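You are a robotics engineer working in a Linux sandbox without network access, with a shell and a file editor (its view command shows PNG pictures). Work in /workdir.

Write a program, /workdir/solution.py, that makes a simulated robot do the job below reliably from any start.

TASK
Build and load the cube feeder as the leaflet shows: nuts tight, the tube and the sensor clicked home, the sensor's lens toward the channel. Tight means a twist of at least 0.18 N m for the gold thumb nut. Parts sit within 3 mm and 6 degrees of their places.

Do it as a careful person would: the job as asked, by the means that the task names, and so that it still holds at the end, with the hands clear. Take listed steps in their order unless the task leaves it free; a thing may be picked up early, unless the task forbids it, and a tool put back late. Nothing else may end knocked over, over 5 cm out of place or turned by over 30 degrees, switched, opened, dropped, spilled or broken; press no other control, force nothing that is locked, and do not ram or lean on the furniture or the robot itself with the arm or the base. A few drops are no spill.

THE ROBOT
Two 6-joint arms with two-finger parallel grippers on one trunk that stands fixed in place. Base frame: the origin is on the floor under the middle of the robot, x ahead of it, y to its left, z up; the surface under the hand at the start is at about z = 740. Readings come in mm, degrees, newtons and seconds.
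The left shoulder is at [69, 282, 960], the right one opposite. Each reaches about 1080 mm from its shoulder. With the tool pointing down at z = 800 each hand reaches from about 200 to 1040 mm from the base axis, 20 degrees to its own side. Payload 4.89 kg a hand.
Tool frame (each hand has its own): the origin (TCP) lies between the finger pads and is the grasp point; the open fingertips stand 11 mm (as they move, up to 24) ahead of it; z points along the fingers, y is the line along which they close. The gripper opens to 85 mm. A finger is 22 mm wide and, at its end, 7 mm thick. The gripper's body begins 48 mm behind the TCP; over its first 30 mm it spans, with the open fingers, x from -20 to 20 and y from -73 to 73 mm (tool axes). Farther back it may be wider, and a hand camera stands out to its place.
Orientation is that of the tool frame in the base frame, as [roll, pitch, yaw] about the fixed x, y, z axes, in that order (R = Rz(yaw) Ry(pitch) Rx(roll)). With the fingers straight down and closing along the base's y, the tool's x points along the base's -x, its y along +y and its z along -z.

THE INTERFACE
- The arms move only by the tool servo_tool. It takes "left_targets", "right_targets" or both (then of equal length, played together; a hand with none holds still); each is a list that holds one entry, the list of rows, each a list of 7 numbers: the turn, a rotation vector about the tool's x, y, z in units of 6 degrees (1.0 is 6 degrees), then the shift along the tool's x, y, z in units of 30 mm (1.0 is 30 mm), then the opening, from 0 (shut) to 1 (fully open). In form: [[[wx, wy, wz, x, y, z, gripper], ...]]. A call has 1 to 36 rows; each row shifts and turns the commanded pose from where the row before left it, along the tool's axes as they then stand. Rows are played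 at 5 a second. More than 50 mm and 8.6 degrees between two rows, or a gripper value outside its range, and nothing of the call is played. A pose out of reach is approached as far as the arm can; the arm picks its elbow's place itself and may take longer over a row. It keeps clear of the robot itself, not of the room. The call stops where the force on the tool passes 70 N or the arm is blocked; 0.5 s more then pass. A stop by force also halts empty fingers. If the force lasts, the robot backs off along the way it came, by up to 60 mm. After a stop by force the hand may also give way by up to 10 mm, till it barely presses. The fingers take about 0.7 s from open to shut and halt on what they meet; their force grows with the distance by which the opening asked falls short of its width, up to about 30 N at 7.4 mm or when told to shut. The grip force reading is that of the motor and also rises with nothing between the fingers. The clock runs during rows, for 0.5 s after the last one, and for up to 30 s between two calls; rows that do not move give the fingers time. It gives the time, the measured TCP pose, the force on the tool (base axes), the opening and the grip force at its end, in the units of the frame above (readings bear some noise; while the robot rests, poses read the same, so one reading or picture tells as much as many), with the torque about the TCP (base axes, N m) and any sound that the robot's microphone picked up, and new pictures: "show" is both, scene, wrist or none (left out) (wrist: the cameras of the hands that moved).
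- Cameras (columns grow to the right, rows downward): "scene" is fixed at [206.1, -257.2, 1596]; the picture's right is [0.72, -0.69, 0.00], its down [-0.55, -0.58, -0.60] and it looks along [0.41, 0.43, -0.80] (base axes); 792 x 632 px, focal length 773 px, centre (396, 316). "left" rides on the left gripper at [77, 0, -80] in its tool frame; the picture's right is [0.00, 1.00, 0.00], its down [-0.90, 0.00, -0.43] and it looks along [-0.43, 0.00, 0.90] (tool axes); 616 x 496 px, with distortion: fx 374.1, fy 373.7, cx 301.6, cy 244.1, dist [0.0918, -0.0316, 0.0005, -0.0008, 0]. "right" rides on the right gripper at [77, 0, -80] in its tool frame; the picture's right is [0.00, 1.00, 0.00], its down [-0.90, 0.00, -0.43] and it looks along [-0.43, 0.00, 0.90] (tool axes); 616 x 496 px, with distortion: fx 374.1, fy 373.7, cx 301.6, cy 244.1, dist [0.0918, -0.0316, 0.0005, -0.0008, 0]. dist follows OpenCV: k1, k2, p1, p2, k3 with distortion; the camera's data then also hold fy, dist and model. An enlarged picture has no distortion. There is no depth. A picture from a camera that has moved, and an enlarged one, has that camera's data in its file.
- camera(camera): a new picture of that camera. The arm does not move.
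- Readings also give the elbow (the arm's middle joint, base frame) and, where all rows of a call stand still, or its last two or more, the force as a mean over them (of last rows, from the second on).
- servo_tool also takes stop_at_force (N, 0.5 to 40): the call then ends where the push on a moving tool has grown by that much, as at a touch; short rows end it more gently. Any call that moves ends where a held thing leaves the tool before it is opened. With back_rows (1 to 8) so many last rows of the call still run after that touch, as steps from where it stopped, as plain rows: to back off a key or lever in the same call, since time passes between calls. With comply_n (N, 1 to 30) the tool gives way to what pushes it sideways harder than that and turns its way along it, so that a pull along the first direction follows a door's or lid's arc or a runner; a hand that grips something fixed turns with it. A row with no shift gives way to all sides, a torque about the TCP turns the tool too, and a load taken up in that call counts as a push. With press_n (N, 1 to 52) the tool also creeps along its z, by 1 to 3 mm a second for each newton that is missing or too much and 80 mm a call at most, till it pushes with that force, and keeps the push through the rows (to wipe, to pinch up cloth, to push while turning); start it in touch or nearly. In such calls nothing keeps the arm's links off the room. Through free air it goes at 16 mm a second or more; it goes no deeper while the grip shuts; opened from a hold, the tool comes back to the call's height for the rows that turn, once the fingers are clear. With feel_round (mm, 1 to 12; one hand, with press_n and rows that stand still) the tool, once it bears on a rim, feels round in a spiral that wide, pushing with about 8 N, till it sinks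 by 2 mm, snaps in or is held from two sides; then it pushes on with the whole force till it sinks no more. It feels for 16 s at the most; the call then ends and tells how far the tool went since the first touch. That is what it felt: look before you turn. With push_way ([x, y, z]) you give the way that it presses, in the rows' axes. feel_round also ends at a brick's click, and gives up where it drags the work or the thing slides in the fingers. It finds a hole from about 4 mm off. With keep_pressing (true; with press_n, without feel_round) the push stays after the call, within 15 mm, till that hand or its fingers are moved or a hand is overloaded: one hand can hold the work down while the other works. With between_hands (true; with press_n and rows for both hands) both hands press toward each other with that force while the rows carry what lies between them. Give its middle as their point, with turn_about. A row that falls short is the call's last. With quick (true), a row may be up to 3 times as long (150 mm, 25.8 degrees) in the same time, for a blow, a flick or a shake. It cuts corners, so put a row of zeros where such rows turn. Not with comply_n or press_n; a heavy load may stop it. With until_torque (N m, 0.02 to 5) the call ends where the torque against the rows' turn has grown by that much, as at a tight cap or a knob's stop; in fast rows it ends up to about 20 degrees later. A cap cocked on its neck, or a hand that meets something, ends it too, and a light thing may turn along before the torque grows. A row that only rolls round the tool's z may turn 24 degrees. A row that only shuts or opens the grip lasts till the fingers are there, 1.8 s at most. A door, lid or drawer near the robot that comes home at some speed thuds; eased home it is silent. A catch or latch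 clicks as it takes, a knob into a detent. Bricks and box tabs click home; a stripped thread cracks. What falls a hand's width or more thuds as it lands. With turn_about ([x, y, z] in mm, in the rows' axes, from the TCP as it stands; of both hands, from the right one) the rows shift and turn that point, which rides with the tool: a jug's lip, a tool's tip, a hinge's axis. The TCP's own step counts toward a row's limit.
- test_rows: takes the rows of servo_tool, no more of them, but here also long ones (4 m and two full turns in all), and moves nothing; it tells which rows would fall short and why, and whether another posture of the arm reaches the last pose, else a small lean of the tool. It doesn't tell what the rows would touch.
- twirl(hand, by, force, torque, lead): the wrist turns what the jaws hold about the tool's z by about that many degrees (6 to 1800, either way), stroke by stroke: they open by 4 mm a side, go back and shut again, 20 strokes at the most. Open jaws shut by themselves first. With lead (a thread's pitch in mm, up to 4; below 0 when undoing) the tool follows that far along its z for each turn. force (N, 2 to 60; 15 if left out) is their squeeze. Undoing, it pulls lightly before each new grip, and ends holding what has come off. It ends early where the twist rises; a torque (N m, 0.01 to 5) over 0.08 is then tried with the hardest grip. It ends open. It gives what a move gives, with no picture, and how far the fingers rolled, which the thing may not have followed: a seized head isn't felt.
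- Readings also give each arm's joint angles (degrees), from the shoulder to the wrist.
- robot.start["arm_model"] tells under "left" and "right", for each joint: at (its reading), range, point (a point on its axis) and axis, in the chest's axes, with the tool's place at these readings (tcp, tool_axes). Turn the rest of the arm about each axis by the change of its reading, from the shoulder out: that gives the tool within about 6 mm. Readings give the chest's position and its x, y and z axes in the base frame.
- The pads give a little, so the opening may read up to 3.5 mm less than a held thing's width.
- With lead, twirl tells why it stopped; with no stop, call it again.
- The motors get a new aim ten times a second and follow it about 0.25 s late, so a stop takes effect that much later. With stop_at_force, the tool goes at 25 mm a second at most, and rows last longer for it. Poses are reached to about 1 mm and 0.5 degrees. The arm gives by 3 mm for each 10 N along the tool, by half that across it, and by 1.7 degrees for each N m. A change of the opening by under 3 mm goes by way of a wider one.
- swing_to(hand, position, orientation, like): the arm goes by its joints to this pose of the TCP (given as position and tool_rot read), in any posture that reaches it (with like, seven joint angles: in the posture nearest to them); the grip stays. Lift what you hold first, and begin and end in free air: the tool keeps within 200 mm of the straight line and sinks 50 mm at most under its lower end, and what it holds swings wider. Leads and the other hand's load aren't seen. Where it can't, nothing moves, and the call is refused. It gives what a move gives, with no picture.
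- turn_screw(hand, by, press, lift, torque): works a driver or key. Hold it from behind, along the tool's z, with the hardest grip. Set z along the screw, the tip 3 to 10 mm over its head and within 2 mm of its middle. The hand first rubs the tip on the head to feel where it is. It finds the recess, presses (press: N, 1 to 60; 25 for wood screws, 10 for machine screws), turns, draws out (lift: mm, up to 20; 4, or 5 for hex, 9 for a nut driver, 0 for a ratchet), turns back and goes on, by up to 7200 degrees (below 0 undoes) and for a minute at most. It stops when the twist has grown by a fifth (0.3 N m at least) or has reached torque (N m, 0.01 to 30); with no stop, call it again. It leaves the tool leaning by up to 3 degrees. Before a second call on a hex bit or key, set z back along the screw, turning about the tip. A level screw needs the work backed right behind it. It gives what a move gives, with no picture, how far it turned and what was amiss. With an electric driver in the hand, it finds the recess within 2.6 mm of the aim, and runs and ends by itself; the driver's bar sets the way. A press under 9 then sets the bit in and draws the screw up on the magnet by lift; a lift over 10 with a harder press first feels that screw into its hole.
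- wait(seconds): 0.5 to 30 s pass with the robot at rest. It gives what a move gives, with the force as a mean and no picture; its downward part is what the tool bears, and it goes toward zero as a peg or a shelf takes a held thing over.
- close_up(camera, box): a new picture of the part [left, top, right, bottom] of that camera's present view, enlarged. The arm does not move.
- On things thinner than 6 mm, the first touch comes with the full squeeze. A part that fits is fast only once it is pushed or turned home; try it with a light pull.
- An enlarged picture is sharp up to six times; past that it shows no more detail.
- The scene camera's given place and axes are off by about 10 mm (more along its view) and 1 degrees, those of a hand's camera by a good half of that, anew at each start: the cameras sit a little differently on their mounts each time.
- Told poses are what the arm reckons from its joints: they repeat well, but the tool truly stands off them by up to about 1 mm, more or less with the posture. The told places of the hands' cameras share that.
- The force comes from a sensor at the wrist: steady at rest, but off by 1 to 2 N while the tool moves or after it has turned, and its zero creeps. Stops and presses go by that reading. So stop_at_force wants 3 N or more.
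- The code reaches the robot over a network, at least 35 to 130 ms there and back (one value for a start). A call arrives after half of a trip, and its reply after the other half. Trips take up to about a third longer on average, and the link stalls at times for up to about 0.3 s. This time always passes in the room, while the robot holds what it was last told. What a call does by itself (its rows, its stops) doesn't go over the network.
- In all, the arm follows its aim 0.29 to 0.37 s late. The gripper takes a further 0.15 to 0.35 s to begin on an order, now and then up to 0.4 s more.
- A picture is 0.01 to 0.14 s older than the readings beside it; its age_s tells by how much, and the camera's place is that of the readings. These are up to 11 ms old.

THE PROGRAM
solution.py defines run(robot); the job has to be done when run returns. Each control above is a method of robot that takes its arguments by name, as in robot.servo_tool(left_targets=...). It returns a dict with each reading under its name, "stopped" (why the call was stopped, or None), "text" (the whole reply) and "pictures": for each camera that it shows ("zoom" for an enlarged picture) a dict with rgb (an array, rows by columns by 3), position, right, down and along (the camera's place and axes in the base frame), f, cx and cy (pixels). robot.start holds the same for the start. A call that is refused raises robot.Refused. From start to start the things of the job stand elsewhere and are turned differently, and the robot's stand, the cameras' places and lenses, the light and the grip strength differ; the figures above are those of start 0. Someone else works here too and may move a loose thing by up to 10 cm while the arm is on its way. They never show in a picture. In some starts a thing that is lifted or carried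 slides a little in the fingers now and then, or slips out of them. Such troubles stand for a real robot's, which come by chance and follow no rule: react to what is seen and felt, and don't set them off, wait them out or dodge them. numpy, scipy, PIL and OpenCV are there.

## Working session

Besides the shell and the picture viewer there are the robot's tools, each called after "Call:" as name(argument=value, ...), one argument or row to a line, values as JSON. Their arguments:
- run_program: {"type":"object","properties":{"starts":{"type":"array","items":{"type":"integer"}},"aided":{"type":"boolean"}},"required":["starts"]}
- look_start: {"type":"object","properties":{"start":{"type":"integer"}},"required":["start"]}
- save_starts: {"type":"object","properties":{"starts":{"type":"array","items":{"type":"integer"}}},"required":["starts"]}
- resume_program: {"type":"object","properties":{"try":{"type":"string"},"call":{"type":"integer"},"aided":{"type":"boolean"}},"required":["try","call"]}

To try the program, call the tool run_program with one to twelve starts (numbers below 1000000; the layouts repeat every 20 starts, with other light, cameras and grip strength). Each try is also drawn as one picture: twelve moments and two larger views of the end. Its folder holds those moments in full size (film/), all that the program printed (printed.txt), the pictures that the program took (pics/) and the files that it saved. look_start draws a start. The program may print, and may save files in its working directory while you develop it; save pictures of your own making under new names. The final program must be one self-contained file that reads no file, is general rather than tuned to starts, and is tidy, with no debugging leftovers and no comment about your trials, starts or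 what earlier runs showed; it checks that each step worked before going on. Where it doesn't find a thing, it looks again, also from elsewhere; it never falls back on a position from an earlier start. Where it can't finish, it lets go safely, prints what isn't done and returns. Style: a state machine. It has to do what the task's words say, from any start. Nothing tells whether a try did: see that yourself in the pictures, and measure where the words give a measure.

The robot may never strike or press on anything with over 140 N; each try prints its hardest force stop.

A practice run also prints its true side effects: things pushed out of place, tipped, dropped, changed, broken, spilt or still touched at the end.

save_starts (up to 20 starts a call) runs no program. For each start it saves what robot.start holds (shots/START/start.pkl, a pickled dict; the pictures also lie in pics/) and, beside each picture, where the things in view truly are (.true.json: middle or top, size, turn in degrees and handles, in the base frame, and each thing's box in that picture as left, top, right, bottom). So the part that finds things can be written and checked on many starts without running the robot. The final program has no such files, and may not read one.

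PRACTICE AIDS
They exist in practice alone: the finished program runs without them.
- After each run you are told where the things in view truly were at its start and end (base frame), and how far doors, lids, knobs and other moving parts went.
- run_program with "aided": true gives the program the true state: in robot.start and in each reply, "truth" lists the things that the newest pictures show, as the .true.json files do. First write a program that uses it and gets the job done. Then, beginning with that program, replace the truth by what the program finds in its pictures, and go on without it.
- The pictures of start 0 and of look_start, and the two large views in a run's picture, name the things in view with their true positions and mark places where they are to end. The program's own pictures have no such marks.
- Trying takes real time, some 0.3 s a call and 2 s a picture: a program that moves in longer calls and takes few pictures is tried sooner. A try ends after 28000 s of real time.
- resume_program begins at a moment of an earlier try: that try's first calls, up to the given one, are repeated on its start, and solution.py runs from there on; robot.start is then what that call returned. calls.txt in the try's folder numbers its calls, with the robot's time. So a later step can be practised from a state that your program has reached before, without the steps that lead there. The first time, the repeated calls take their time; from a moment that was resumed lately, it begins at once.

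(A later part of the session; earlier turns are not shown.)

```bash
cd /workdir; cat src/h_bench.py; sed -n 1,250p src/i_job.py
```

```text
# ---------------------------------------------------------------- the bench and ways across it

HOVER = 55.0            # the hand looks at a part from this far before its grip
LEAST_ROOM = 1.5        # between the fingers and what they pass
DRAG_LENGTH = 30.0      # a part that can't be gripped is dragged this far
WORK_RADIUS = 620.0     # parts are looked for within this distance of the feeder


@dataclass
class Plan:
    """How a part is to be taken, and where to."""
    arm: Arm
    grip: Grip
    opening: int
    way_out: np.ndarray     # the shift that frees the part
    target: np.ndarray      # the part's pose at the end


class Bench:
    """What is known to stand where."""

    def __init__(self, feeder, leaflet):
        self.feeder, self.leaflet = feeder, leaflet
        self.fitted = []
        self.loose = []
        self.in_vain = []       # poses at which the tool has failed in the present step

    @property
    def level(self):
        return self.feeder.pose[2, 3]

    def things(self, *but):
        return [thing for thing in (self.feeder, self.leaflet, *self.fitted, *self.loose) if thing not in but]

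    def built(self, kind):
        """The feeder, or the part of this kind that is fitted to it; None if there is none yet."""
        return next((thing for thing in (self.feeder, *self.fitted) if thing.kind is kind), None)

    def solids(self, *but):
        return [thing.solid for thing in self.things(*but)]

    def opaque_solids(self, point):
        """What may hide a thing at a point from a close view."""
        return [thing.solid for thing in self.things()
                if thing.kind is not TUBE and np.linalg.norm(thing.middle - point) < thing.kind.shape.radius + 100]

    def lacks(self, kind):
        return sum(thing.kind is kind for thing in self.things()) < kind.count

    def forget(self, thing):
        self.loose = [other for other in self.loose if other is not thing]

    def free_patches(self, view, kind):
        return [point for point in patches(view.behind(self.solids()), kind, self.level)
                if np.linalg.norm(point - position(self.feeder.pose)) < WORK_RADIUS]

    def scan(self, arm):
        """Brings the list of loose things up to date with what one hand's camera sees."""
        view = arm.look()
        for thing in self.loose:
            if thing.is_gone_from(view.behind(self.solids(thing))):
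                print("   forget", thing.kind.name)  #DEV
                self.forget(thing)
        for kind in filter(self.lacks, LOOSE_KINDS):
            for point in self.free_patches(view, kind)[:3]:
                if self.lacks(kind):
                    close = arm.look_closely(point, kind.shape.radius + 20).behind(self.solids())
                    thing = identify(close, kind, point, self.level)
                    print("   seen", show(thing), close.shows(thing.corners).mean())  #DEV
                    if thing.sure and close.shows(thing.corners).mean() > 0.6:
                        self.loose.append(thing)
        return view

    def clues(self, view, kind, mask):
        """Points where the patches of a mask would put a thing of this kind, lying on whatever is there."""
        eye, found = position(view.pose), []
        for pixels in blobs(mask):
            rays = view.rays(pixels[::len(pixels) // 100 + 1])
            hits = [shape.entries(apply(inverse(pose), eye), rays @ pose[:3, :3]) for shape, pose in self.solids()]
            reach = np.vstack([*hits, (self.level - eye[2]) / np.minimum(rays[:, 2], -0.1)]).min(axis=0)
            point = eye + unit(rays.mean(axis=0)) * (np.percentile(reach, 15) - min(0.55 * kind.shape.radius, 20))
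            known = any(np.linalg.norm(thing.middle - point) < 1.4 * kind.shape.radius
                        for thing in self.things() if thing.kind is kind)
            if 0.12 < len(pixels) / view.scale_at(point) ** 2 / paint_of(kind)[1] < 8 and not known:
                found.append(point)
        return found

    def room(self, points, *but):
        """The least gap between some points and the things on the bench, up to 40 mm."""
        least = 40.0
        for thing in self.things(*but):
            shape = thing.kind.shape
            own = apply(inverse(thing.pose), points)
            nearby = np.all(np.abs(own - shape.middle) < shape.size / 2 + least, axis=1)
            if nearby.any():
                least = shape.gaps(own[nearby]).min(initial=least)
        return least

    def route(self, arm, goal, load=None):
        """Waypoints to a goal that keep the gripper, and the load's points in its frame, clear of everything."""
        points = gripper_points(round(arm.width), round(max(arm.opening, arm.width)))
        if load is not None:
            points = np.vstack([points, load])
        margin = min(15.0, *(self.room(apply(pose, points)) - 1 for pose in (arm.pose, goal)))
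        height = max(arm.pose[2, 3], goal[2, 3], self.level + 80 + points[:, 2].max())
        for rise, pull in sorted(itertools.product((0, 25, 50, 90, 140, 220), (0, 60, 130, 220)), key=sum):
            waypoints = [shift(-pull, 0, height + rise - pose[2, 3]) @ pose for pose in (arm.pose, goal)] + [goal]
            if (all(arm.reaches(pose, slack=1) for pose in waypoints[1:]) and arm.stretch(waypoints[0]) < 0.998 and
                    all(self.room(apply(pose, points)) >= margin for pose in arm.path(waypoints, stride=15))):
                return waypoints
        raise Setback("there is no clear way")

    def failures_at(self, tool, angle=15):
        return sum(near(tool, pose, 18, angle) for pose in self.in_vain)

    def access(self, arms, tool, width, part):
        """For the fingers at a pose about a part so wide: their best opening, and the cost to each arm that can."""
        closed = round(width)
        openings = [min(closed + spare, int(FULL_OPENING)) for spare in (24, 16, 9)]
        if apply(tool, gripper_points(closed, openings[0]))[:, 2].min() < self.level + 0.8:
            return None, {}
        way = [tool, tool @ shift(z=-HOVER / 2), tool @ shift(z=-HOVER)]
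        failures = self.failures_at(tool)
        if failures > 1 or self.room(apply(tool, gripper_points(closed, openings[-1])), part) < LEAST_ROOM:
            return None, {}
        able = [arm for arm in arms if all(map(arm.reaches, way)) and not any(map(arm.crowds_other, way))
                and arm.posture(tool)[1][2] > self.level + 85]
        rooms = {opening: self.room(np.vstack([apply(step, gripper_points(closed, opening)) for step in way]), part)
                 for opening in openings}
        opening = max(rooms, key=lambda width: min(rooms[width], (width - closed) / 2))
        return opening, {arm: arm.effort(tool) + max(10 - rooms[opening], 0) / 3 + 3 * failures
                         for arm in able if rooms[opening] >= LEAST_ROOM}

    def lets_pass(self, part, shifts):
        """Whether a part has room at each of these shifts from where it lies."""
        points = part.points
        return self.room(np.vstack([points + way for way in shifts]), part) > min(self.room(points, part), 0) - 1

    def way_out(self, part, tool):
        """The shift that takes a part clear of what it lies among; None if there is none."""
        back = -tool[:3, 2]
        for way in (np.array([0, 0, 25.0]), 30 * back, 45 * unit(back * (1, 1, 0)) + (0, 0, 3)):
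            if self.lets_pass(part, [*np.linspace(0, way, 5), *np.linspace(way, way + (0, 0, 48), 7)]):
                return way
        return None

    def free_spot(self, *but):
        """A point on the table, in easy reach of both arms, with the most room about it."""
        def elbow_room(spot):
            return min(np.linalg.norm(thing.points - spot, axis=1).min() for thing in self.things(*but))

        spots = np.array(list(itertools.product(range(460, 661, 25), range(-200, 201, 25), [self.level])))
        return max(spots, key=lambda spot: min(elbow_room(spot), 150) - 0.1 * abs(spot[1]))

    def plan(self, arms, part, grips, targets, lifted=True):
        """The cheapest way to bring a part to one of some poses by one of some grips; None if there is none."""
        targets = np.array([same for target in targets for same in part.kind.same_poses(target)])
        options = sorted(((grip.flaw + (360 - lean(part.pose @ grip.pose) - lean(target @ grip.pose)) / 12, grip, target)
                          for grip in grips if lean(part.pose @ grip.pose) > LEAST_LEAN
                          for target in targets[targets[:, 2] @ grip.pose[:, 2] < np.cos(np.radians(LEAST_LEAN))]),
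                         key=lambda option: option[0])
        known, best, lowest = {}, None, np.inf

        def access(tool, width):
            key = width, np.round(tool + 1000, 2).tobytes()
            if key not in known:
                known[key] = self.access(arms, tool, width, part)
            return known[key]

        for flaw, grip, target in options:
            if flaw >= lowest:
                break
            opening, takes = access(part.pose @ grip.pose, grip.width)
            for arm, take in takes.items():
                if flaw + take < lowest:
                    cost = flaw + take + access(target @ grip.pose, grip.width)[1].get(arm, np.inf)
                    if cost < lowest:
                        way = self.way_out(part, part.pose @ grip.pose) if lifted else np.zeros(3)
                        if way is not None:
                            best, lowest = Plan(arm, grip, opening, way, target), cost
        return best

    def plan_relay(self, arms, part):
        """A way to set a part down on a free spot, upright or such that it can be stood up next; else None."""
        kind, grips, spot = part.kind, spare_grips(part.kind), shift(*self.free_spot(part))
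        later, better = copy.copy(self), []
        later.forget(part)
        for _, rests in itertools.groupby(kind.rests, lambda rest: round(lean(rest))):
            left = targets = [spot @ way for rest in rests for way in turnings(kind, resting(kind, rest), 45)]
            while left and (plan := self.plan(arms, part, grips, left)):
                if not better or later.plan(arms, Thing(kind, plan.target), grips, better):
                    return plan
                left = [target for target in left if not near(kind.turned_like(target, plan.target), plan.target, 1, 2)]
            better += targets
        return None

    def plan_drag(self, arms, part):
        """An arm, a pose with its shut fingertips on top of a part, and a shift into the open; None if there is none."""
        points, fingers = part.points, gripper_points(BARELY_OPEN)
        top = points[points[:, 2] > points[:, 2].max() - 2].mean(axis=0)
        ways = [apply(turn(z=angle), (DRAG_LENGTH, 0, 0)) for angle in range(0, 360, 15)]
        ways.sort(key=lambda way: -sum(self.room(np.array([top + way + (0, 0, rise)]), part) for rise in (0, 25, 50)))
        ways = [way for way in ways if self.lets_pass(part, np.linspace(0, way, 8))]
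        for way, slant, yaw in itertools.product(ways, (0, 20, 40), range(0, 360, 45)):
            tool = turn(*slant * np.cross((0, 0, 1), unit(way))) @ turn(z=yaw) @ POINTING_DOWN
            tips = apply(tool, fingers)
            tool = shift(*top + 3 * unit(way) - tips[tips[:, 2] < tips[:, 2].min() + 1].mean(axis=0)) @ tool
            poses = [tool @ shift(z=-HOVER / 2), *(shift(*way * share) @ tool for share in (0, 0.5, 1))]
            able = [arm for arm in arms if all(map(arm.reaches, poses))]
            if (able and not self.failures_at(poses[-1], angle=181)
                    and self.room(np.vstack([apply(pose, fingers) for pose in poses]), part) >= LEAST_ROOM):
                return min(able, key=lambda arm: arm.effort(tool)), tool, way
        return None


# ---------------------------------------------------------------- the job

LOOKOUT_HEIGHT = 1080.0
LOOKOUTS = [("left", 520, 250, 0), ("left", 760, 250, 0), ("right", 520, -130, 0), ("right", 760, -130, 0),
            ("right", 800, -330, 25), ("right", 620, -330, 0), ("right", 430, -260, 0), ("right", 430, 30, 0),
            ("right", 660, 40, 0), ("left", 780, 60, 0), ("left", 820, 430, -25), ("left", 620, 450, 0),
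            ("left", 430, 330, 0)]      # arm, x, y, yaw
CALIBRATION_VIEWS = [(0, 15), (-55, 15), (-85, -30), (0, -35), (85, -30), (55, 15),
                     (45, -15), (-40, -15), (0, -10), (45, -45), (-25, -45)]     # yaw, pitch
STRAIGHT_DOWN = 15.4    # the pitch at which a viewpoint lies right above its point
ALL_SIDES = [(0, STRAIGHT_DOWN), (75, -15), (-75, -15), (0, -20), (40, -5), (-40, -5), (0, -35)]
SEAT_HOVER = 14.0       # a part is looked at this far above the rim of its seat
THREAD_PITCH = 1.0
SNUG, TIGHT, FIRM = 0.1, 0.18, 0.32     # N m
CLICK_FORCE = 20.0      # N
SETBACKS_ALLOWED = 12   # for each step
CORRECTIONS_ALLOWED = 6
SWEEPS_ALLOWED = 2      # fruitless searches of the whole table


class State(Enum):
    FIND_FEEDER = auto()
    CALIBRATE = auto()
    SURVEY = auto()
    REVIEW = auto()
    CHECK_PUSHER = auto()
    CHECK_CUBE = auto()
    NUDGE_CUBE = auto()
    CHOOSE = auto()
    INSPECT = auto()
    SEARCH_NEARBY = auto()
    SEARCH_CLOSELY = auto()
    SEARCH_WIDELY = auto()
    PLAN = auto()
    DRAG = auto()
    APPROACH = auto()
    GRASP = auto()
    CARRY = auto()
    SET_DOWN = auto()
    ALIGN = auto()
    INSERT = auto()
    CLICK = auto()
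    RUN_DOWN = auto()
    TIGHTEN = auto()
    CENTRE = auto()
    RELEASE = auto()
    VERIFY = auto()
    RECOVER = auto()
    GIVE_UP = auto()
    FINISH = auto()
    DONE = auto()


class Job:
    """The state machine. Each state is the method of its name, which returns the next state."""

    def __init__(self, robot):
        self.robot = robot
        self.arms = {name: Arm(robot, name) for name in ("left", "right")}
        self.arm = self.arms["right"]   # the one at work
        self.bench = None
        self.steps = list(STEPS)        # those still to do
        self.tries = Counter()          # within the present step
        self.part = None                # the thing being fetched
        self.plan_now = None
        self.relaying = False           # whether it goes to a free spot first, for a better grip
        self.held = None                # its pose in the tool's frame
        self.fastened = False           # whether it has clicked or come tight
        self.overview = None            # an arm, its pose, and its view of the feeder before this step
        self.clues = []                 # points where a lost part may lie
        self.doubted = []               # points where it was found, but didn't show from close by
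        self.corrections = Counter()    # how often each kind was set right again

    def run(self):
        state = State.FIND_FEEDER
        state = dev_resume(self, state)  #DEV
        while state is not State.DONE:
            dev_state(self, state)  #DEV
            try:
                state = getattr(self, state.name.lower())()
            except (Setback, self.robot.Refused) as setback:
                print(f"{state.name}: {setback}")
                state = self.after_setback(state)

    def after_setback(self, state):
        self.tries["setbacks"] += 1
        if state in (State.APPROACH, State.GRASP):
            self.bench.in_vain.append(self.part.pose @ self.plan_now.grip.pose)
        if state in (State.GIVE_UP, State.FINISH):
            return State.FINISH if state is State.GIVE_UP else State.DONE
        if self.bench is None or self.tries["setbacks"] > SETBACKS_ALLOWED:
            return State.GIVE_UP
        return state if state in (State.CALIBRATE, State.SURVEY) else State.RECOVER

    # helpers

    @property
    def step(self):
        return self.steps[0]

    @property
    def missing(self):
        return self.bench.lacks(self.step.kind)

    @property
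    def base(self):
        return self.bench.built(self.step.base)

    @property
    def seat(self):
        """The pose of the present step's seat."""
        return self.base.pose @ shift(*self.step.seat)

    @property
    def rim_height(self):
        return self.step.rim - self.step.seat[2]

    @property
    def height(self):
        """How far the held part is above its seat."""
        return (self.arm.pose @ self.held)[2, 3] - self.seat[2, 3]

    def seat_for(self, pose):
        return self.step.kind.turned_like(self.seat, pose)

    def within_rim(self, pose):
        """Whether the part at this pose has entered its seat already, and need only be slid home."""
        own = inverse(self.seat_for(pose)) @ pose
        along, height = own[0, 3] if self.step.kind is PUSHER else 0, own[2, 3]
        return height < self.rim_height and near(own, shift(along, 0, height), 3, 6)

    def over_seat(self, height):
        """The tool's pose that has the held part this far above its seat; after a miss, a little aside."""
        misses = self.tries["misses"]
        aside = apply(turn(z=137 * misses), (min(0.3 * misses, 0.9), 0, height))
        return shift(*aside) @ self.seat_for(self.arm.pose @ self.held) @ inverse(self.held)

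    def use(self, arm):
        """Puts an arm to work and the other out of its way."""
        if arm is not self.arm:
            self.travel(self.arm.home)
            self.arm = arm

    def travel(self, goal):
        arm = self.arm
        if self.bench is None:
            arm.move(goal)
        elif self.held is None:
            arm.move(*self.bench.route(arm, goal))
        else:
            arm.move(*self.bench.route(arm, goal, apply(self.held, self.part.kind.shape.table[::3, :3])), stride=35)

    def go_to_lookout(self, name, x, y, yaw):
        self.use(self.arms[name])
        self.arm.opening = FULL_OPENING
        self.travel(shift(x, y, LOOKOUT_HEIGHT) @ turn(z=yaw) @ POINTING_DOWN)

    def viewpoints(self, point, distance, angles):
        """Takes the hand in turn to those viewpoints on a point that are free and in reach."""
        for yaw, pitch in angles:
            pose = self.arm.viewpoint(point, distance, yaw, pitch)
            if self.arm.reaches(pose) and self.bench.room(apply(pose, gripper_points(FULL_OPENING))) > 20:
                self.arm.opening = FULL_OPENING
                self.travel(pose)
                yield pose

    def measure(self, base):
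        """Locates the feeder or the bridge afresh, from where the hand is."""
        view = self.arm.look().behind(self.bench.solids(base))
        if self.part is not None:
            view = view.behind([self.part.solid])
        seen = refit([view], base.kind, base.pose, STANDING)
        print("   base", show(seen), np.round(position(seen.pose) - position(base.pose), 2))  #DEV
        if seen.edges > 0.4 and distance_between(seen.pose, base.pose) < 4:
            base.pose = seen.pose

    def measure_held(self):
        """Finds how the part lies in the fingers."""
        arm, kind = self.arm, self.part.kind
        view = arm.look_closely(apply(arm.pose @ self.held, kind.shape.middle), kind.shape.radius)
        seen = held_match(view.behind(self.bench.opaque_solids(position(arm.pose))), kind, arm.pose, self.held)
        print("   held", show(seen), np.round(position(inverse(arm.pose) @ seen.pose) - position(self.held), 2), np.round(rotation_vector(inverse(arm.pose) @ seen.pose @ inverse(self.held)), 1))  #DEV
        if seen.edges > 0.4:
            self.held = inverse(arm.pose) @ seen.pose
        self.part.pose = arm.pose @ self.held

    def first_cube_offset(self):
        """How far toward the outlet of its place the first cube stands; None if it doesn't show there."""
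        feeder = self.bench.feeder
        angles = [(heading(feeder.pose) + 180 + yaw, pitch) for yaw in (0, -15, 15, -25) for pitch in (-40, -30)]
        for _ in itertools.islice(self.viewpoints(apply(feeder.pose, (0, 0, 115)), 190, angles), 3):
            self.measure(feeder)
            place = feeder.pose @ shift(z=FLOOR)
            offset = foot_line(self.arm.look_closely(apply(place, (0, 0, 12)), 20), place)
            print("   foot", offset)  #DEV
            if offset is not None:
                return offset
        return None

    def let_go(self):
        """Opens the fingers a little and draws the hand back."""
        arm = self.arm
        if self.held is not None:
            self.part.pose, self.held = arm.pose @ self.held, None
        if arm.opening == 0:
            arm.loosen()
        arm.play(arm.path([arm.aim @ shift(z=-HOVER)], stride=15), rest=2)

    def look_round(self, point):
        """The present step's part, if pictures from several sides show it near a point; else None."""
        bench, kind = self.bench, self.step.kind
        views = [self.arm.look_closely(point, kind.shape.radius + 25).behind(bench.opaque_solids(point))
                 for _ in itertools.islice(self.viewpoints(point, 220, ALL_SIDES), 3)]
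        print("   clue", np.round(point, 1), len(views))  #DEV
        for first, rise in itertools.product(range(len(views) - 1), (0, 14, -14)):
            seen = locate(views[first:] + views[:first], kind, point + (0, 0, rise))
            print("   located", show(seen), bench.room(seen.corners), seen.corners[:, 2].min())  #DEV
            if seen.likely and bench.room(seen.corners) > -2.5 and seen.corners[:, 2].min() > bench.level - 3:
                seen.pose, seen.ranged = kind.right_way_up(seen.pose), True
                return seen
            if seen.merit < 0.35 and kind is not TUBE:
                break
        return None

    def adopt(self, thing):
        """Makes a thing the part at work. The tube is taken to point as nearly as it last did."""
        if thing.kind is TUBE and self.part is not None and thing.pose[:3, 2] @ self.part.pose[:3, 2] < 0:
            thing.pose = thing.pose @ END_FOR_END
        self.part = thing

    def may_correct(self, kind):
        self.corrections[kind] += 1
        if self.corrections[kind] > CORRECTIONS_ALLOWED:
            print(f"not right: the {kind.name} stays off its place")
        return self.corrections[kind] <= CORRECTIONS_ALLOWED

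    def refit_pusher(self, step):
        pusher = self.bench.built(PUSHER)
        self.bench.fitted.remove(pusher)
        self.bench.loose.append(pusher)
        self.steps.insert(0, step)
        return State.CHOOSE

    # states

    def find_feeder(self):
        views, sightings = [], []
        for count, lookout in enumerate(LOOKOUTS, 1):
            self.go_to_lookout(*lookout)
            view = self.arm.look()
```

```bash
cd /workdir; sed -n 250,680p src/i_job.py
```

```text
            view = self.arm.look()
            if not self.tries[self.arm]:
                self.arm.tint = view.tint = np.median(view.rgb[:view.size[1] // 2], axis=(0, 1))
            self.tries[self.arm] += 1
            views.append(view)
            sightings += [sight_feeder(view, identify(view, FEEDER, point, TABLE_HEIGHT).pose)
                          for point in patches(view, FEEDER, TABLE_HEIGHT)[:2]]
            best = max(sightings, key=lambda thing: thing.merit, default=None)
            if count >= 4 and best is not None and best.sure:
                feeder = Thing(FEEDER, shift(*best.pose[:2, 3], TABLE_HEIGHT) @ turn(z=heading(best.pose)))
                if leaflet := find_leaflet(views, feeder.pose):
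                    self.bench = Bench(feeder, leaflet)
                    return State.CALIBRATE
        raise Setback("the feeder and its leaflet don't show")

    def calibrate(self):
        """Finds where each camera truly sits, from views of the feeder."""
        feeder = self.bench.feeder
        for arm in sorted(self.arms.values(), key=lambda arm: arm is not self.arm):
            self.use(arm)
            sightings = []
            for _ in self.viewpoints(feeder.middle, 250 + 10 * self.tries["setbacks"], CALIBRATION_VIEWS):
                view = arm.look_closely(feeder.middle, 105)
                seen = sight_feeder(view, feeder.pose)
                print("   cal", show(seen))  #DEV
                if seen.edges > max(0.76 - 0.05 * self.tries["setbacks"], 0.55):
                    sightings.append((view.pose, seen.pose))
                if len(sightings) == 6:
                    break
            if len(sightings) < 4:
                raise Setback("the feeder shows in too few pictures")
            correction, pose, misfit = calibrated(sightings)
            print("   calibrated", arm.name, np.round(position(correction), 2), np.round(rotation_vector(correction), 2), np.round(position(pose), 2), heading(pose), misfit)  #DEV
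            if misfit > 1.2:
                raise Setback("the pictures of the feeder disagree")
            arm.correction, feeder.pose = arm.correction @ correction, pose
        return State.SURVEY

    def survey(self):
        views = []
        for lookout in LOOKOUTS:
            if len(views) >= 4 and not any(self.bench.lacks(step.kind) for step in self.steps):
                break
            self.go_to_lookout(*lookout)
            views.append(self.bench.scan(self.arm))
        self.bench.leaflet = find_leaflet(views[:4], self.bench.feeder.pose) or self.bench.leaflet
        return State.REVIEW

    def review(self):
        """Between steps: pictures the feeder as it now is."""
        self.tries.clear()
        self.part, self.fastened, self.doubted, self.bench.in_vain = None, False, [], []
        angles = [(yaw, pitch) for pitch in (10, -5) for yaw in (0, 40, -40)]
        next(self.viewpoints(self.bench.feeder.middle, 300, angles), None)
        self.overview = self.arm, self.arm.pose, self.arm.look()
        return State.CHECK_PUSHER if self.bench.fitted else State.CHOOSE

    def check_pusher(self):
        """The pusher lies loose in the channel, so it may have been moved."""
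        bench, pusher = self.bench, self.bench.built(PUSHER)
        view = self.arm.look_closely(bench.feeder.middle, 95)
        feeder = refit([view.behind(bench.solids(bench.feeder))], FEEDER, bench.feeder.pose, STANDING)
        place = feeder.pose @ shift(*STEPS[0].seat)
        seen = best_match(view.behind(bench.solids(pusher)), PUSHER, [place], span=40)
        print("   review", show(seen), np.round(position(inverse(place) @ seen.pose), 2))  #DEV
        along = (inverse(feeder.pose) @ seen.pose)[0, 3] - PUSHER_PLACE
        strayed = abs(along - PUSHER_LEAD) > 0.55 if bench.fitted == [pusher] else abs(along) > 2.6
        if seen.likely and strayed and self.may_correct(PUSHER):
            pusher.pose = seen.pose
            return self.refit_pusher(STEPS[0])
        return State.CHECK_CUBE if bench.built(CUBES[0]) else State.CHOOSE

    def check_cube(self):
        """Nothing holds the lowest cube along the channel, so it may have bounced either way."""
        offset = self.first_cube_offset()
        if offset is None:
            print("CHECK_CUBE: the first cube doesn't show now")
        if offset is None or -2.6 < offset < 1.8 or not self.may_correct(CUBES[0]):
            return State.CHOOSE
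        return State.NUDGE_CUBE if offset > 0 else self.refit_pusher(SHOVE)

    def nudge_cube(self):
        """Slides one fingertip along the channel's floor, in under the bridge, to push the lowest cube back."""
        bench = self.bench
        poke = bench.feeder.pose @ shift(12.1, 0, FLOOR) @ POKING
        arms = [arm for arm in self.arms.values() if arm.reaches(poke)]
        if not arms or bench.room(apply(poke, gripper_points(FULL_OPENING)), bench.feeder, *bench.fitted) < 18:
            print("NUDGE_CUBE: the first cube is off its place, and can't be got at now")
            return State.CHOOSE
        arm = min(arms, key=lambda arm: arm.effort(poke) + (arm is not self.arm))
        start = shift(*16 * bench.feeder.pose[:3, 0]) @ poke
        self.use(arm)
        arm.opening = FULL_OPENING
        self.travel(shift(z=20) @ start)
        self.measure(bench.feeder)
        arm.feel_to(shift(z=-2) @ start, force=3)
        if near(arm.pose, start, 2.5, 2):
            arm.press(3, poses=arm.path([poke], stride=1))
        arm.move(shift(z=2) @ start, shift(z=20) @ start, stride=5)
        return State.CHECK_CUBE

    def choose(self):
        self.clues = []
        if not self.steps:
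            return State.FINISH
        if self.missing and self.tries["sweeps"] < SWEEPS_ALLOWED:
            return State.SEARCH_WIDELY if self.part is None else State.SEARCH_NEARBY
        at_hand = [thing for thing in self.bench.loose if thing.kind is self.step.kind]
        if not at_hand:
            print(f"the {self.step.kind.name} doesn't show anywhere")
            return State.GIVE_UP
        astray = self.part is not None
        self.adopt(min(at_hand, key=lambda thing: distance_between(thing.pose, self.seat)))
        return State.INSPECT if astray and self.part.doubtful else State.PLAN

    def inspect(self):
        """A part that seems to lie flat on the table may be propped on something."""
        self.bench.forget(self.part)
        self.adopt(self.look_round(self.part.middle) or self.part)
        self.part.ranged = True
        self.bench.loose.append(self.part)
        return State.PLAN

    def search_nearby(self):
        """Looks over the table about where the part was last."""
        bench, kind = self.bench, self.step.kind
        for _ in self.viewpoints((*self.part.middle[:2], bench.level), 340, [(0, 0), (70, 5), (-70, 5)]):
            view = bench.scan(self.arm)
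            if not self.missing:
                return State.CHOOSE
            self.clues += bench.clues(view, kind, view.coloured(kind.colour))
        arm, pose, earlier = self.overview
        self.use(arm)
        arm.opening = FULL_OPENING
        self.travel(pose)
        view = arm.look()
        changed = view.changed_since(earlier, bench.level + 25)
        ranks = bench.clues(view, kind, changed & view.coloured(kind.colour)), bench.clues(view, kind, changed), self.clues
        self.clues = [point for points in ranks
                      for point in sorted(points, key=lambda point: np.linalg.norm(point - self.part.middle))[:2]]
        return State.SEARCH_CLOSELY

    def search_closely(self):
        """Follows up the clues, from several sides, for a part that lies on or against other things."""
        for _ in range(5):
            if not self.clues:
                break
            point = self.clues[0]
            self.clues = [other for other in self.clues
                          if np.linalg.norm((other - point)[:2]) > self.step.kind.shape.radius]
            if seen := self.look_round(point):
                self.bench.loose.append(seen)
                return State.CHOOSE
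        return State.SEARCH_WIDELY

    def search_widely(self):
        bench, kind = self.bench, self.step.kind
        if self.tries["sweeps"] == SWEEPS_ALLOWED:
            return State.CHOOSE
        self.tries["sweeps"] += 1
        on_table, on_feeder = [], []
        for lookout in sorted(LOOKOUTS, key=lambda lookout: lookout[0] != self.arm.name):
            self.go_to_lookout(*lookout)
            view = bench.scan(self.arm)
            if not self.missing:
                self.tries["sweeps"] -= 1
                return State.CHOOSE
            on_table += bench.free_patches(view, kind)
            on_feeder += [point for point in bench.clues(view, kind, view.coloured(kind.colour))
                          if np.linalg.norm(point - bench.feeder.middle) < FEEDER.shape.radius]
        self.clues += on_table + on_feeder
        return State.SEARCH_CLOSELY

    def plan(self):
        step, arms = self.step, self.arms.values()
        seat = shift(z=self.rim_height - 8) @ self.seat if step.joint is Joint.DROPPED else self.seat
        grips = fitting_grips(step.kind, (0,) if step.joint is Joint.SCREWED else (0, 15, -15, 30, -30))
        direct = self.bench.plan(arms, self.part, grips, [seat], lifted=not self.within_rim(self.part.pose))
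        self.plan_now, self.relaying = direct or self.bench.plan_relay(arms, self.part), direct is None
        self.tries["relays"] += self.relaying
        if self.tries["relays"] > SETBACKS_ALLOWED:
            raise Setback(f"the {step.kind.name} can't be brought to a fit grip")
        if self.plan_now is None:
            return State.DRAG
        p = self.plan_now; print("   plan", p.arm.name, "pitch %.0f leans %.0f %.0f flaw %.1f width %.0f opening %d to %.0f" % (180 - lean(p.grip.pose), 180 - lean(self.part.pose @ p.grip.pose), 180 - lean(p.target @ p.grip.pose), p.grip.flaw, p.grip.width, p.opening, lean(p.target)), "relay" * self.relaying, np.round(p.way_out) if p.way_out[2] != 25 else "")  #DEV
        return State.APPROACH

    def drag(self):
        """Where there is no room to grip a part, the fingertips press lightly on it and draw it aside."""
        plan = self.bench.plan_drag(self.arms.values(), self.part)
        if plan is None:
            raise Setback(f"the {self.part.kind.name} can't be got at")
        arm, tool, way = plan
        print("   drag", arm.name, np.round(way), round(180 - lean(tool)))  #DEV
        self.bench.in_vain.append(shift(*way) @ tool)
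        self.use(arm)
        arm.set_jaws(BARELY_OPEN)
        self.travel(tool @ shift(z=-HOVER / 2))
        arm.feel_to(tool, force=4)
        arm.press(5)
        arm.press(5, poses=arm.path([shift(*way) @ arm.aim], stride=3))
        return State.RECOVER

    def approach(self):
        plan, part = self.plan_now, self.part
        self.use(plan.arm)
        self.arm.opening = plan.opening
        self.travel(part.pose @ plan.grip.pose @ shift(z=-HOVER))
        before = list(self.bench.loose)
        self.bench.scan(self.arm)
        return State.GRASP if self.bench.loose == before else State.CHOOSE

    def track_part(self):
        """Checks that the part is where it is taken to be. One that is found again at a doubted place is trusted."""
        part = self.part
        view = self.arm.look_closely(part.middle, part.kind.shape.radius).behind(self.bench.solids(part))
        seen = best_match(view, part.kind, part.kind.either_way(part.pose), span=5)
        if self.relaying:
            propped = refit([view], part.kind, part.pose, PROPPED)
            seen = propped if propped.merit > seen.merit + 0.05 else seen
        print("   track", show(seen), np.round(position(seen.pose) - position(part.pose), 2))  #DEV
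        if seen.likely and np.linalg.norm(seen.middle - part.middle) < 12 and angle_between(seen.pose, part.pose) < 120:
            part.pose = part.kind.turned_like(seen.pose, part.pose)
        elif all(np.linalg.norm(point - part.middle) > 4 for point in self.doubted):
            self.doubted.append(part.middle)
            raise Setback(f"the {part.kind.name} is no longer where it was")

    def grasp(self):
        arm, grip, part = self.arm, self.plan_now.grip, self.part
        self.track_part()
        arm.move(part.pose @ grip.pose @ shift(z=-0.7 * HOVER))
        if arm.feel_to(part.pose @ grip.pose, force=6, stride=5) and distance_between(arm.pose, part.pose @ grip.pose) > 2:
            raise Setback("the fingers met something")
        self.track_part()
        if distance_between(arm.pose, part.pose @ grip.pose) > 1.5:
            arm.feel_to(part.pose @ grip.pose)
        arm.set_jaws(0)
        if abs(arm.width - grip.width) > 4:
            raise Setback(f"the fingers shut to {arm.width:.1f} mm")
        self.bench.forget(part)
        self.held = inverse(arm.pose) @ part.pose
        self.held = shift(y=-apply(self.held @ grip.pose, (0, 0, 15))[1]) @ self.held
        if self.within_rim(part.pose):
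            return State.INSERT
        if arm.feel_to(shift(*self.plan_now.way_out) @ arm.aim, force=12, stride=5):
            raise Setback(f"the {part.kind.name} didn't come up freely")
        return State.CARRY

    def carry(self):
        plan = self.plan_now
        self.measure_held()
        if self.relaying:
            self.travel(shift(z=25) @ plan.target @ inverse(self.held))
            return State.SET_DOWN
        self.travel(shift(z=self.rim_height + SEAT_HOVER) @ self.seat_for(plan.target) @ inverse(self.held))
        return State.ALIGN

    def set_down(self):
        self.measure_held()
        target = self.plan_now.target @ inverse(self.held)
        self.arm.move(shift(z=8) @ target, stride=10)
        self.arm.feel_to(shift(z=-3) @ target, force=4, stride=1)
        self.let_go()
        self.bench.scan(self.arm)
        return State.CHOOSE

    def align(self):
        self.measure_held()
        if not near(inverse(self.held), self.plan_now.grip.pose, 9, 12):
            print(f"ALIGN: the {self.part.kind.name} has shifted in the fingers")
            self.relaying, self.plan_now.target = True, moved_to(self.plan_now.target, self.bench.free_spot())
            return State.CARRY
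        self.measure(self.base)
        self.arm.move(self.over_seat(self.rim_height + 3), stride=10)
        return State.INSERT

    def insert(self):
        arm, step = self.arm, self.step
        arm.heard_click = False
        depth, allowed = -1.0, {Joint.CLICKED: 4.0, Joint.SCREWED: 7.3}.get(step.joint, 2.0)
        if step.joint is Joint.DROPPED:
            fingers = apply(inverse(self.held), gripper_points(round(arm.width)))[:, 2].min()
            depth, allowed = self.rim_height - fingers + 1.5, self.rim_height - 5
        arm.feel_to(self.over_seat(depth), stride=1.5)
        print("   height", round(self.height, 2), np.round(position(inverse(self.seat) @ arm.pose @ self.held), 2))  #DEV
        if self.height > allowed:
            self.measure_held()
        if self.height > allowed and step.kind not in (PUSHER, BRIDGE):
            arm.press(12, feel_round=3)
            self.measure_held()
            print("   height", round(self.height, 2), np.round(position(inverse(self.seat) @ arm.pose @ self.held), 2))  #DEV
        if self.height > allowed:
            self.tries["misses"] += 1
            raise Setback(f"the {step.kind.name} stopped {self.height:.1f} mm above its seat")
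        return {Joint.LAID: State.RELEASE, Joint.CLICKED: State.CLICK, Joint.SCREWED: State.RUN_DOWN,
                Joint.DROPPED: State.CENTRE}[step.joint]

    def click(self):
        """Presses the part home; if it isn't heard to click, a light pull tells whether it is fast."""
        arm = self.arm
        arm.press(CLICK_FORCE)
        print("   click", arm.heard_click, round(self.height, 2))  #DEV
        self.fastened = arm.heard_click or arm.is_held_down()
        if self.fastened:
            return State.RELEASE
        if self.part.kind is not TUBE:
            raise Setback(f"the {self.part.kind.name} didn't click")
        print("CLICK: the tube didn't click, so it is turned over")
        arm.feel_to(self.over_seat(0))
        self.held = self.held @ END_FOR_END
        return State.RELEASE

    def twirl(self, by, torque, squeeze=60):
        """Sets the fingers squarely about the nut and turns it; tells whether the twist rose to the torque."""
        arm, nut = self.arm, self.part
        arm.opening = NUT.handles[0].width + 8
        arm.move(NUT.turned_like(nut.pose, arm.pose @ POINTING_DOWN) @ fitting_grips(NUT, [0])[0].pose)
        stopped = arm.call("twirl", hand=arm.name, by=by, force=squeeze, lead=THREAD_PITCH, torque=torque) or ""
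        sunk = THREAD_PITCH * abs(arm.reply["fingers rolled"]) / 360
        nut.pose = shift(z=max(nut.pose[2, 3] - self.seat[2, 3] - sunk, 0)) @ self.seat
        if "nothing" in stopped:
            raise Setback("the fingers lost the nut")
        return "torque" in stopped

    def run_down(self):
        """Starts the nut on its thread without letting go, then spins it down till it is snug."""
        arm, stud = self.arm, shift(*self.seat[:2, 3], 0)
        arm.play([stud @ turn(z=-angle) @ inverse(stud) @ arm.aim for angle in range(0, 121, 8)], until_torque=FIRM)
        self.part.pose, self.held = shift(z=self.height) @ self.seat, None
        arm.loosen()
        if not any(self.twirl(900, SNUG, squeeze=15) for _ in range(5)):
            raise Setback("the nut doesn't run down")
        return State.TIGHTEN

    def tighten(self):
        """Turns the nut as hard as the fingers can be trusted to, and tests that it then stands the twist asked."""
        for _ in range(4):
            margin = max(0.04 - 0.005 * self.tries["twists"], 0)
            self.tries["twists"] += 1
            self.twirl(150, FIRM)
            self.fastened = self.twirl(40, TIGHT + margin) and abs(self.arm.reply["fingers rolled"]) < 15
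            if self.fastened:
                return State.RELEASE
        raise Setback("the nut didn't come tight")

    def centre(self):
        """Brings a cube to the middle of the tube's mouth, so that it falls without brushing the walls."""
        self.measure_held()
        self.measure(self.base)
        goal = self.over_seat(self.height)
        for _ in range(6):
            print("   centre", np.round(position(inverse(self.seat) @ self.arm.pose @ self.held), 2), np.round(rotation_vector(self.arm.pose @ inverse(goal)), 2))  #DEV
            if np.linalg.norm((self.arm.pose - goal)[:2, 3]) < 0.4:
                break
            self.arm.move(goal)
        return State.RELEASE

    def release(self):
        self.let_go()
        return State.VERIFY

    def sight_at_seat(self):
        """The part as it shows in or just above its seat; None if it doesn't, from several sides."""
        kind, point = self.step.kind, apply(self.seat, (0, 0, self.rim_height))
        if kind is CUBES[0]:
            return None if self.first_cube_offset() is None else Thing(kind, self.seat)
        yaw = heading(self.arm.pose @ POINTING_DOWN)
        pitch = STRAIGHT_DOWN if kind in CUBES else -10
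        angles = [(yaw + change, slant) for slant in (pitch, 10) for change in (0, 60, -60, 120, -120)]
        for _ in itertools.islice(self.viewpoints(point, 190, angles), 3):
            self.measure(self.base)
            seat = self.seat_for(self.part.pose)
            middle = apply(seat, kind.shape.middle)
            view = self.arm.look_closely(middle, kind.shape.radius)
            if kind in CUBES:
                print("   verify face", colour_overlap(view, kind, seat))  #DEV
                if colour_overlap(view, kind, seat) > 0.7:
                    return Thing(kind, seat)
            else:
                view = view.behind(self.bench.opaque_solids(middle))
                matches = [best_match(view, kind, kind.either_way(seat @ shift(z=height)), span=10, spread=PROPPED)
                           for height in np.arange(0, self.rim_height + 4, 7)]
                seen = max(matches, key=lambda thing: thing.merit + 0.1 * (thing is matches[0]))
                print("   verify", show(seen), np.round(position(inverse(seat) @ seen.pose), 2), np.round(rotation_vector(inverse(seat) @ seen.pose), 1), [round(float(m.merit), 2) for m in matches])  #DEV
                if seen.likely:
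                    return seen
        return None

    def verify(self):
        step, seen = self.step, self.sight_at_seat()
        if seen is None:
            print(f"VERIFY: the {step.kind.name} is not at its seat")
            return State.CHOOSE
        seat = self.seat_for(seen.pose)
        if not near(seen.pose, seat, 3, 6) or not (self.fastened or step.joint in (Joint.LAID, Joint.DROPPED)):
            print(f"VERIFY: the {step.kind.name} is not home")
            self.bench.loose.append(seen)
            return State.CHOOSE
        self.bench.fitted.append(Thing(step.kind, seat))
        print(f"done: {self.steps.pop(0).title}")
        return State.REVIEW

    def recover(self):
        arm, part = self.arm, self.part
        if self.held is not None and arm.holds:
            arm.move(shift(z=12) @ arm.aim, stride=6)
            return State.CARRY
        self.bench.forget(part)
        self.let_go()
        by_seat = part is not None and np.linalg.norm((part.pose - self.seat)[:2, 3]) < 25
        return State.VERIFY if by_seat else State.CHOOSE

    def give_up(self):
        print("not done: " + "; ".join(step.title for step in self.steps))
        if self.held is not None and self.arm.holds:
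            spot = moved_to(self.arm.pose @ self.held, self.bench.free_spot()) @ inverse(self.held)
            self.travel(shift(z=40) @ spot)
            self.arm.feel_to(shift(z=-5) @ spot)
        self.let_go()
        return State.FINISH

    def finish(self):
        self.arm.opening = FULL_OPENING
        self.travel(self.arm.home)
        return State.DONE


def run(robot):
    Job(robot).run()
```

```bash
cd /workdir; cat dev/tr.sh dev/ev.sh dev/rl.py dev/t33.py; cat runs/037_start68/printed.txt | tail -20; grep -n "white" runs/037_start68/trace.txt | tail -60 | cut -c1-200
```

```text
#!/bin/bash
# tr.sh RUN FROMCALL TOCALL
awk -v a=$2 -v b=$3 '/^  #[0-9]+/{n=substr($1,2)+0} /^== /{n=substr($3,2)+0} n>=a&&n<=b' /workdir/runs/$1/trace.txt | sed -E "s/\{'by[^}]*\}//; s/the twist at the wrist rose to the torque asked for/TQ/; s/stopped in row ([0-9]+) \([a-z]+ hand\): the (.{22}).*/stop \1 \2/; s/\{'stop[^}]*\}//; s/fingers rolled/roll/; s/ servo//; s/, / /g; s/^ +//" | cut -c1-170
#!/bin/bash
# ev.sh RUN [from] [to]: events only
awk -v a=${2:-0} -v b=${3:-99999} '/^  #[0-9]+/{n=substr($1,2)+0} n>=a&&n<=b&&!/^  #|^==|^   (cal|base|held|centre|height|review|click)|^leaflet|track.* e(0\.[789]|1)|verify.* e(0\.[789]|1)/{sub(/^ +/,""); print n,$0}' /workdir/runs/$1/trace.txt | sed -E 's/([0-9]\.[0-9]{2})[0-9]+/\1/g; s/([0-9]{2})\.[0-9]*/\1/g; s/ +/ /g; s/ yaw / y/; s/ lean / L/; s/opening/o/; s/width/w/; s/no fit grip.*/no grip/' | cut -c1-110 | uniq
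from core import *
exec(open('/workdir/dev/tap.py').read())
class Run:
    def __init__(s,name):
        s.dir=glob.glob(f'/workdir/runs/{name}')[0]; s.L=pickle.load(open(s.dir+'/log.pkl','rb')); s.name=os.path.basename(s.dir)
        s.calls={c[0]:c for c in s.L['calls']}
    def job(s,n):
        """the job as of the last state entered before call n, with the readings before call n"""
        class R: Refused=KeyError
        R.start=dict(s.L['start']); R.start['pictures']={k:{**p,'rgb':np.zeros(p['rgb'],np.uint8)} for k,p in R.start['pictures'].items()}
        j=Job(R); st=[x for x in s.L['states'] if x[0]<n][-1]; thaw(j,st[2]); j.state=st[1]
        if j.bench is not None and not hasattr(j.bench,'in_vain'): j.bench.in_vain=[]
        last=[c[3] for c in s.L['calls'] if c[0]<n and 'left_position' in c[3]]
        for a in j.arms.values(): a.reply=last[-1] if last else R.start
        return j
    def picture(s,n):
        k,p=next(iter(s.calls[n][3]['pictures'].items()))
        files=sorted((f for f in glob.glob(s.dir+'/pics/*.png')),key=lambda f:int(os.path.basename(f).split('_')[0]))
        order=[m for m,c in s.calls.items() if c[3]['pictures']]
        f=files[len(files)-len(order)+order.index(n)]
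        return {**p,'rgb':np.array(Image.open(f))[...,:3]}
    def view(s,n):
        j=s.job(n); p=s.picture(n); a=j.arms[s.calls[n][2]['camera']]
        return j,a.view_of(p,told_pose(p))
    def pics(s,state=None):
        out=[]
        for n,c in s.calls.items():
            if c[1] in('camera','close_up'):
                st=[x for x in s.L['states'] if x[0]<n][-1]
                if state is None or st[1] in state.split(): out.append(n)
        return out
"""t33.py RUN:CALL ... : picture with the believed pose of the part drawn"""
from t8 import *
ims=[]
for a in sys.argv[1:]:
    name,n=a.split(':'); r=Run(name); n=max(p for p in r.pics() if p<=int(n)); j,v=r.view(n)
    items=[j.part.solid] if j.part is not None and j.state in('GRASP','APPROACH') else []
    ims.append(draw(v.behind(j.bench.solids(j.part)),items,1,f'{name} {n} {j.state}'))
    k=j.step.kind; print(a,n,[(np.round(apply(inverse(j.bench.feeder.pose),t['centre'])),t['tilt']) for t in r.calls[n][3].get('truth',[]) if t['name']==NAMES.get(k.name,k.name)])
mosaic(ims,min(3,len(ims)),'a',0.7)
done 9 real 3093 s {'servo_tool': 937, 'camera': 96, 'close_up': 178, 'twirl': 431}
CARRY: the fingers are empty x7; TIGHTEN: the nut didn't come tight x1; VERIFY: the nut is not home x1; the white cube doesn't show anywhere x1; FAILED white cube in the tube x1
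321:   seen white cube [853.6 159.3 753.2] yaw 47.5 lean 0.0 e0.17 c0.30 1.0
322:   seen white cube [822.8 128.4 753.2] yaw 48.0 lean 0.0 e0.23 c0.13 0.75
325:   seen white cube [ 690.9 -250.2  753.2] yaw 83.1 lean 0.0 e0.13 c0.28 0.875
326:   seen white cube [ 706.9 -215.9  753.2] yaw 39.9 lean 0.0 e0.00 c0.23 0.5
728:   seen white cube [ 681.2 -155.7  753.1] yaw 80.0 lean 0.0 e0.00 c0.42 0.5
769:== REVIEW @558 white cube
771:== CHECK_PUSHER @560 white cube
773:== CHECK_CUBE @561 white cube
777:== CHOOSE @564 white cube
778:== SEARCH_WIDELY @564 white cube
793:== SEARCH_CLOSELY @591 white cube
798:   located white cube [678.7  39.3 781.6] yaw 0.8 lean 32.1 e0.38 c0.48 12.125793621090088 763.1391973091368
799:   located white cube [679.1  37.7 778.5] yaw 87.5 lean 29.1 e0.37 c0.49 9.195034704399381 760.208438392446
800:   located white cube [679.3  23.1 775.9] yaw 0.1 lean 27.5 e0.25 c0.34 6.607453665466869 757.6208573535135
801:   located white cube [676.3  36.1 772.2] yaw 88.0 lean 22.7 e0.19 c0.44 3.7127537302946845 754.7261574183414
802:   located white cube [673.1  38.9 772.9] yaw 4.9 lean 32.2 e0.12 c0.41 6.13329016199666 754.4611288867212
807:   located white cube [684.6  64.3 765. ] yaw 87.1 lean 32.2 e0.20 c0.24 -4.4043934957593365 745.017797183806
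812:   located white cube [697.2  23.1 791. ] yaw 90.7 lean 14.3 e0.33 c0.12 15.854393430107233 775.5910209515571
813:   located white cube [702.6  37.3 769.5] yaw 0.0 lean 17.1 e0.27 c0.26 1.4185995609931066 752.4320032490398
814:   located white cube [696.5  14.1 760.9] yaw 93.0 lean 4.1 e0.20 c0.21 -2.426447103242845 747.2183585850149
819:   located white cube [703.7 148.7 794.5] yaw 87.4 lean 18.1 e0.27 c0.10 -1.5511128802410106 777.1623915567407
824:   located white cube [743.6  23.5 767.7] yaw -1.4 lean 9.2 e0.40 c0.00 -2.5449731262790465 752.6702394086024
825:   located white cube [716.3  40.9 782.1] yaw 96.0 lean 37.5 e0.32 c0.19 0.795549977929408 762.8555804588798
826:   located white cube [741.8  23.9 771. ] yaw -0.2 lean 8.9 e0.37 c0.01 -2.6619358589097146 755.951467829137
827:   located white cube [742.3  39.3 771.4] yaw 3.6 lean 21.4 e0.40 c0.01 -2.8503737849144724 753.8637774729611
828:   located white cube [745.2  56.1 798.6] yaw -21.5 lean 50.5 e0.28 c0.22 12.421922660553363 777.4933261332642
829:   located white cube [742.3  39.1 770.9] yaw 3.7 lean 18.8 e0.38 c0.01 -2.809166898161015 753.8225705862077
830:== SEARCH_WIDELY @621 white cube
835:   seen white cube [1077.3  -50.   753.1] yaw -2.8 lean 0.0 e0.33 c0.36 0.25
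842:   seen white cube [692.8 443.3 753.1] yaw 0.5 lean 0.0 e0.16 c0.02 0.75
847:== SEARCH_CLOSELY @650 white cube
852:   located white cube [790.4 202.1 757.8] yaw 3.6 lean 29.7 e0.21 c0.15 -1.2409134097746346 739.8453218653422
857:   located white cube [786.9  -3.8 758.7] yaw 3.7 lean 23.8 e0.23 c0.26 0.7712207199165504 740.5636918318052
858:   located white cube [786.1   8.3 756.3] yaw 94.7 lean 23.6 e0.28 c0.41 -2.640364052477617 738.7116707696856
859:   located white cube [777.5 -12.4 754.8] yaw 0.7 lean 36.6 e0.19 c0.11 1.0164980294467565 737.1265490904279
864:   located white cube [782.7  74.8 766.2] yaw 5.9 lean 12.5 e0.31 c0.43 -1.829390444808503 750.1533010125457
865:   located white cube [780.2  76.1 768.7] yaw 93.3 lean 6.3 e0.35 c0.40 -2.883538641346945 754.3905722270355
866:   located white cube [781.3  67.5 767.5] yaw 0.1 lean 5.9 e0.25 c0.40 0.18144638653794232 753.77049272567
867:   located white cube [780.2  69.3 778.7] yaw -1.6 lean 31.8 e0.28 c0.36 -0.8752168170758665 760.7546890219504
868:   located white cube [780.2  68.6 778.3] yaw -1.4 lean 33.6 e0.28 c0.37 -0.8529035393318196 760.2358034546954
869:   located white cube [787.9  69.1 767.4] yaw 83.0 lean 11.5 e0.22 c0.40 0.7524381136927101 751.7658418017394
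874:   located white cube [751.1 117.5 840.6] yaw 0.8 lean 13.5 e0.42 c0.00 -0.291150796492218 824.422814706673
875:   located white cube [748.3 110.6 855. ] yaw 87.9 lean 29.3 e0.40 c0.00 -0.02966257671619843 836.3997131700581
876:   located white cube [742.2 118.7 841.8] yaw 2.2 lean 20.6 e0.50 c0.00 -1.2700873591889472 825.0133686138989
877:   located white cube [749.  115.1 854.3] yaw 1.0 lean 12.9 e0.48 c0.00 -0.4799333330858033 838.8684547317926
878:   located white cube [745.  115.4 861.3] yaw 0.7 lean 27.1 e0.43 c0.01 0.32639101750332244 844.3602128618489
879:   located white cube [749.2 111.4 854.1] yaw 91.8 lean 13.8 e0.51 c0.01 -0.8624251193547146 838.0644801808028
884:   located white cube [784.1  14.7 765.3] yaw -0.0 lean 26.1 e0.27 c0.43 -6.772494204420854 747.2294216661053
885:   located white cube [784.6  19.2 761.1] yaw 0.3 lean 8.6 e0.32 c0.52 -8.433331305158852 746.0859313882069
886:   located white cube [784.4  17.5 763.1] yaw 0.2 lean 40.7 e0.27 c0.51 -3.8557392076175123 744.0558581451176
887:   located white cube [779.2  54.1 783.6] yaw 0.7 lean 21.1 e0.34 c0.37 -2.568190355204706 766.265091197374
888:   located white cube [767.7  39.6 781.3] yaw 11.3 lean 35.0 e0.24 c0.24 -3.4402311102661542 761.2789269767153
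889:   located white cube [779.9  13.7 760.5] yaw 47.8 lean 7.9 e0.22 c0.42 -4.887442905710737 746.1259607823359
890:== SEARCH_WIDELY @680 white cube
891:== CHOOSE @680 white cube
892:the white cube doesn't show anywhere
893:== GIVE_UP @680 white cube
894:FAILED white cube in the tube
895:not done: white cube in the tube; pink cube in the tube; weight on the cubes
897:== FINISH @681 white cube
```

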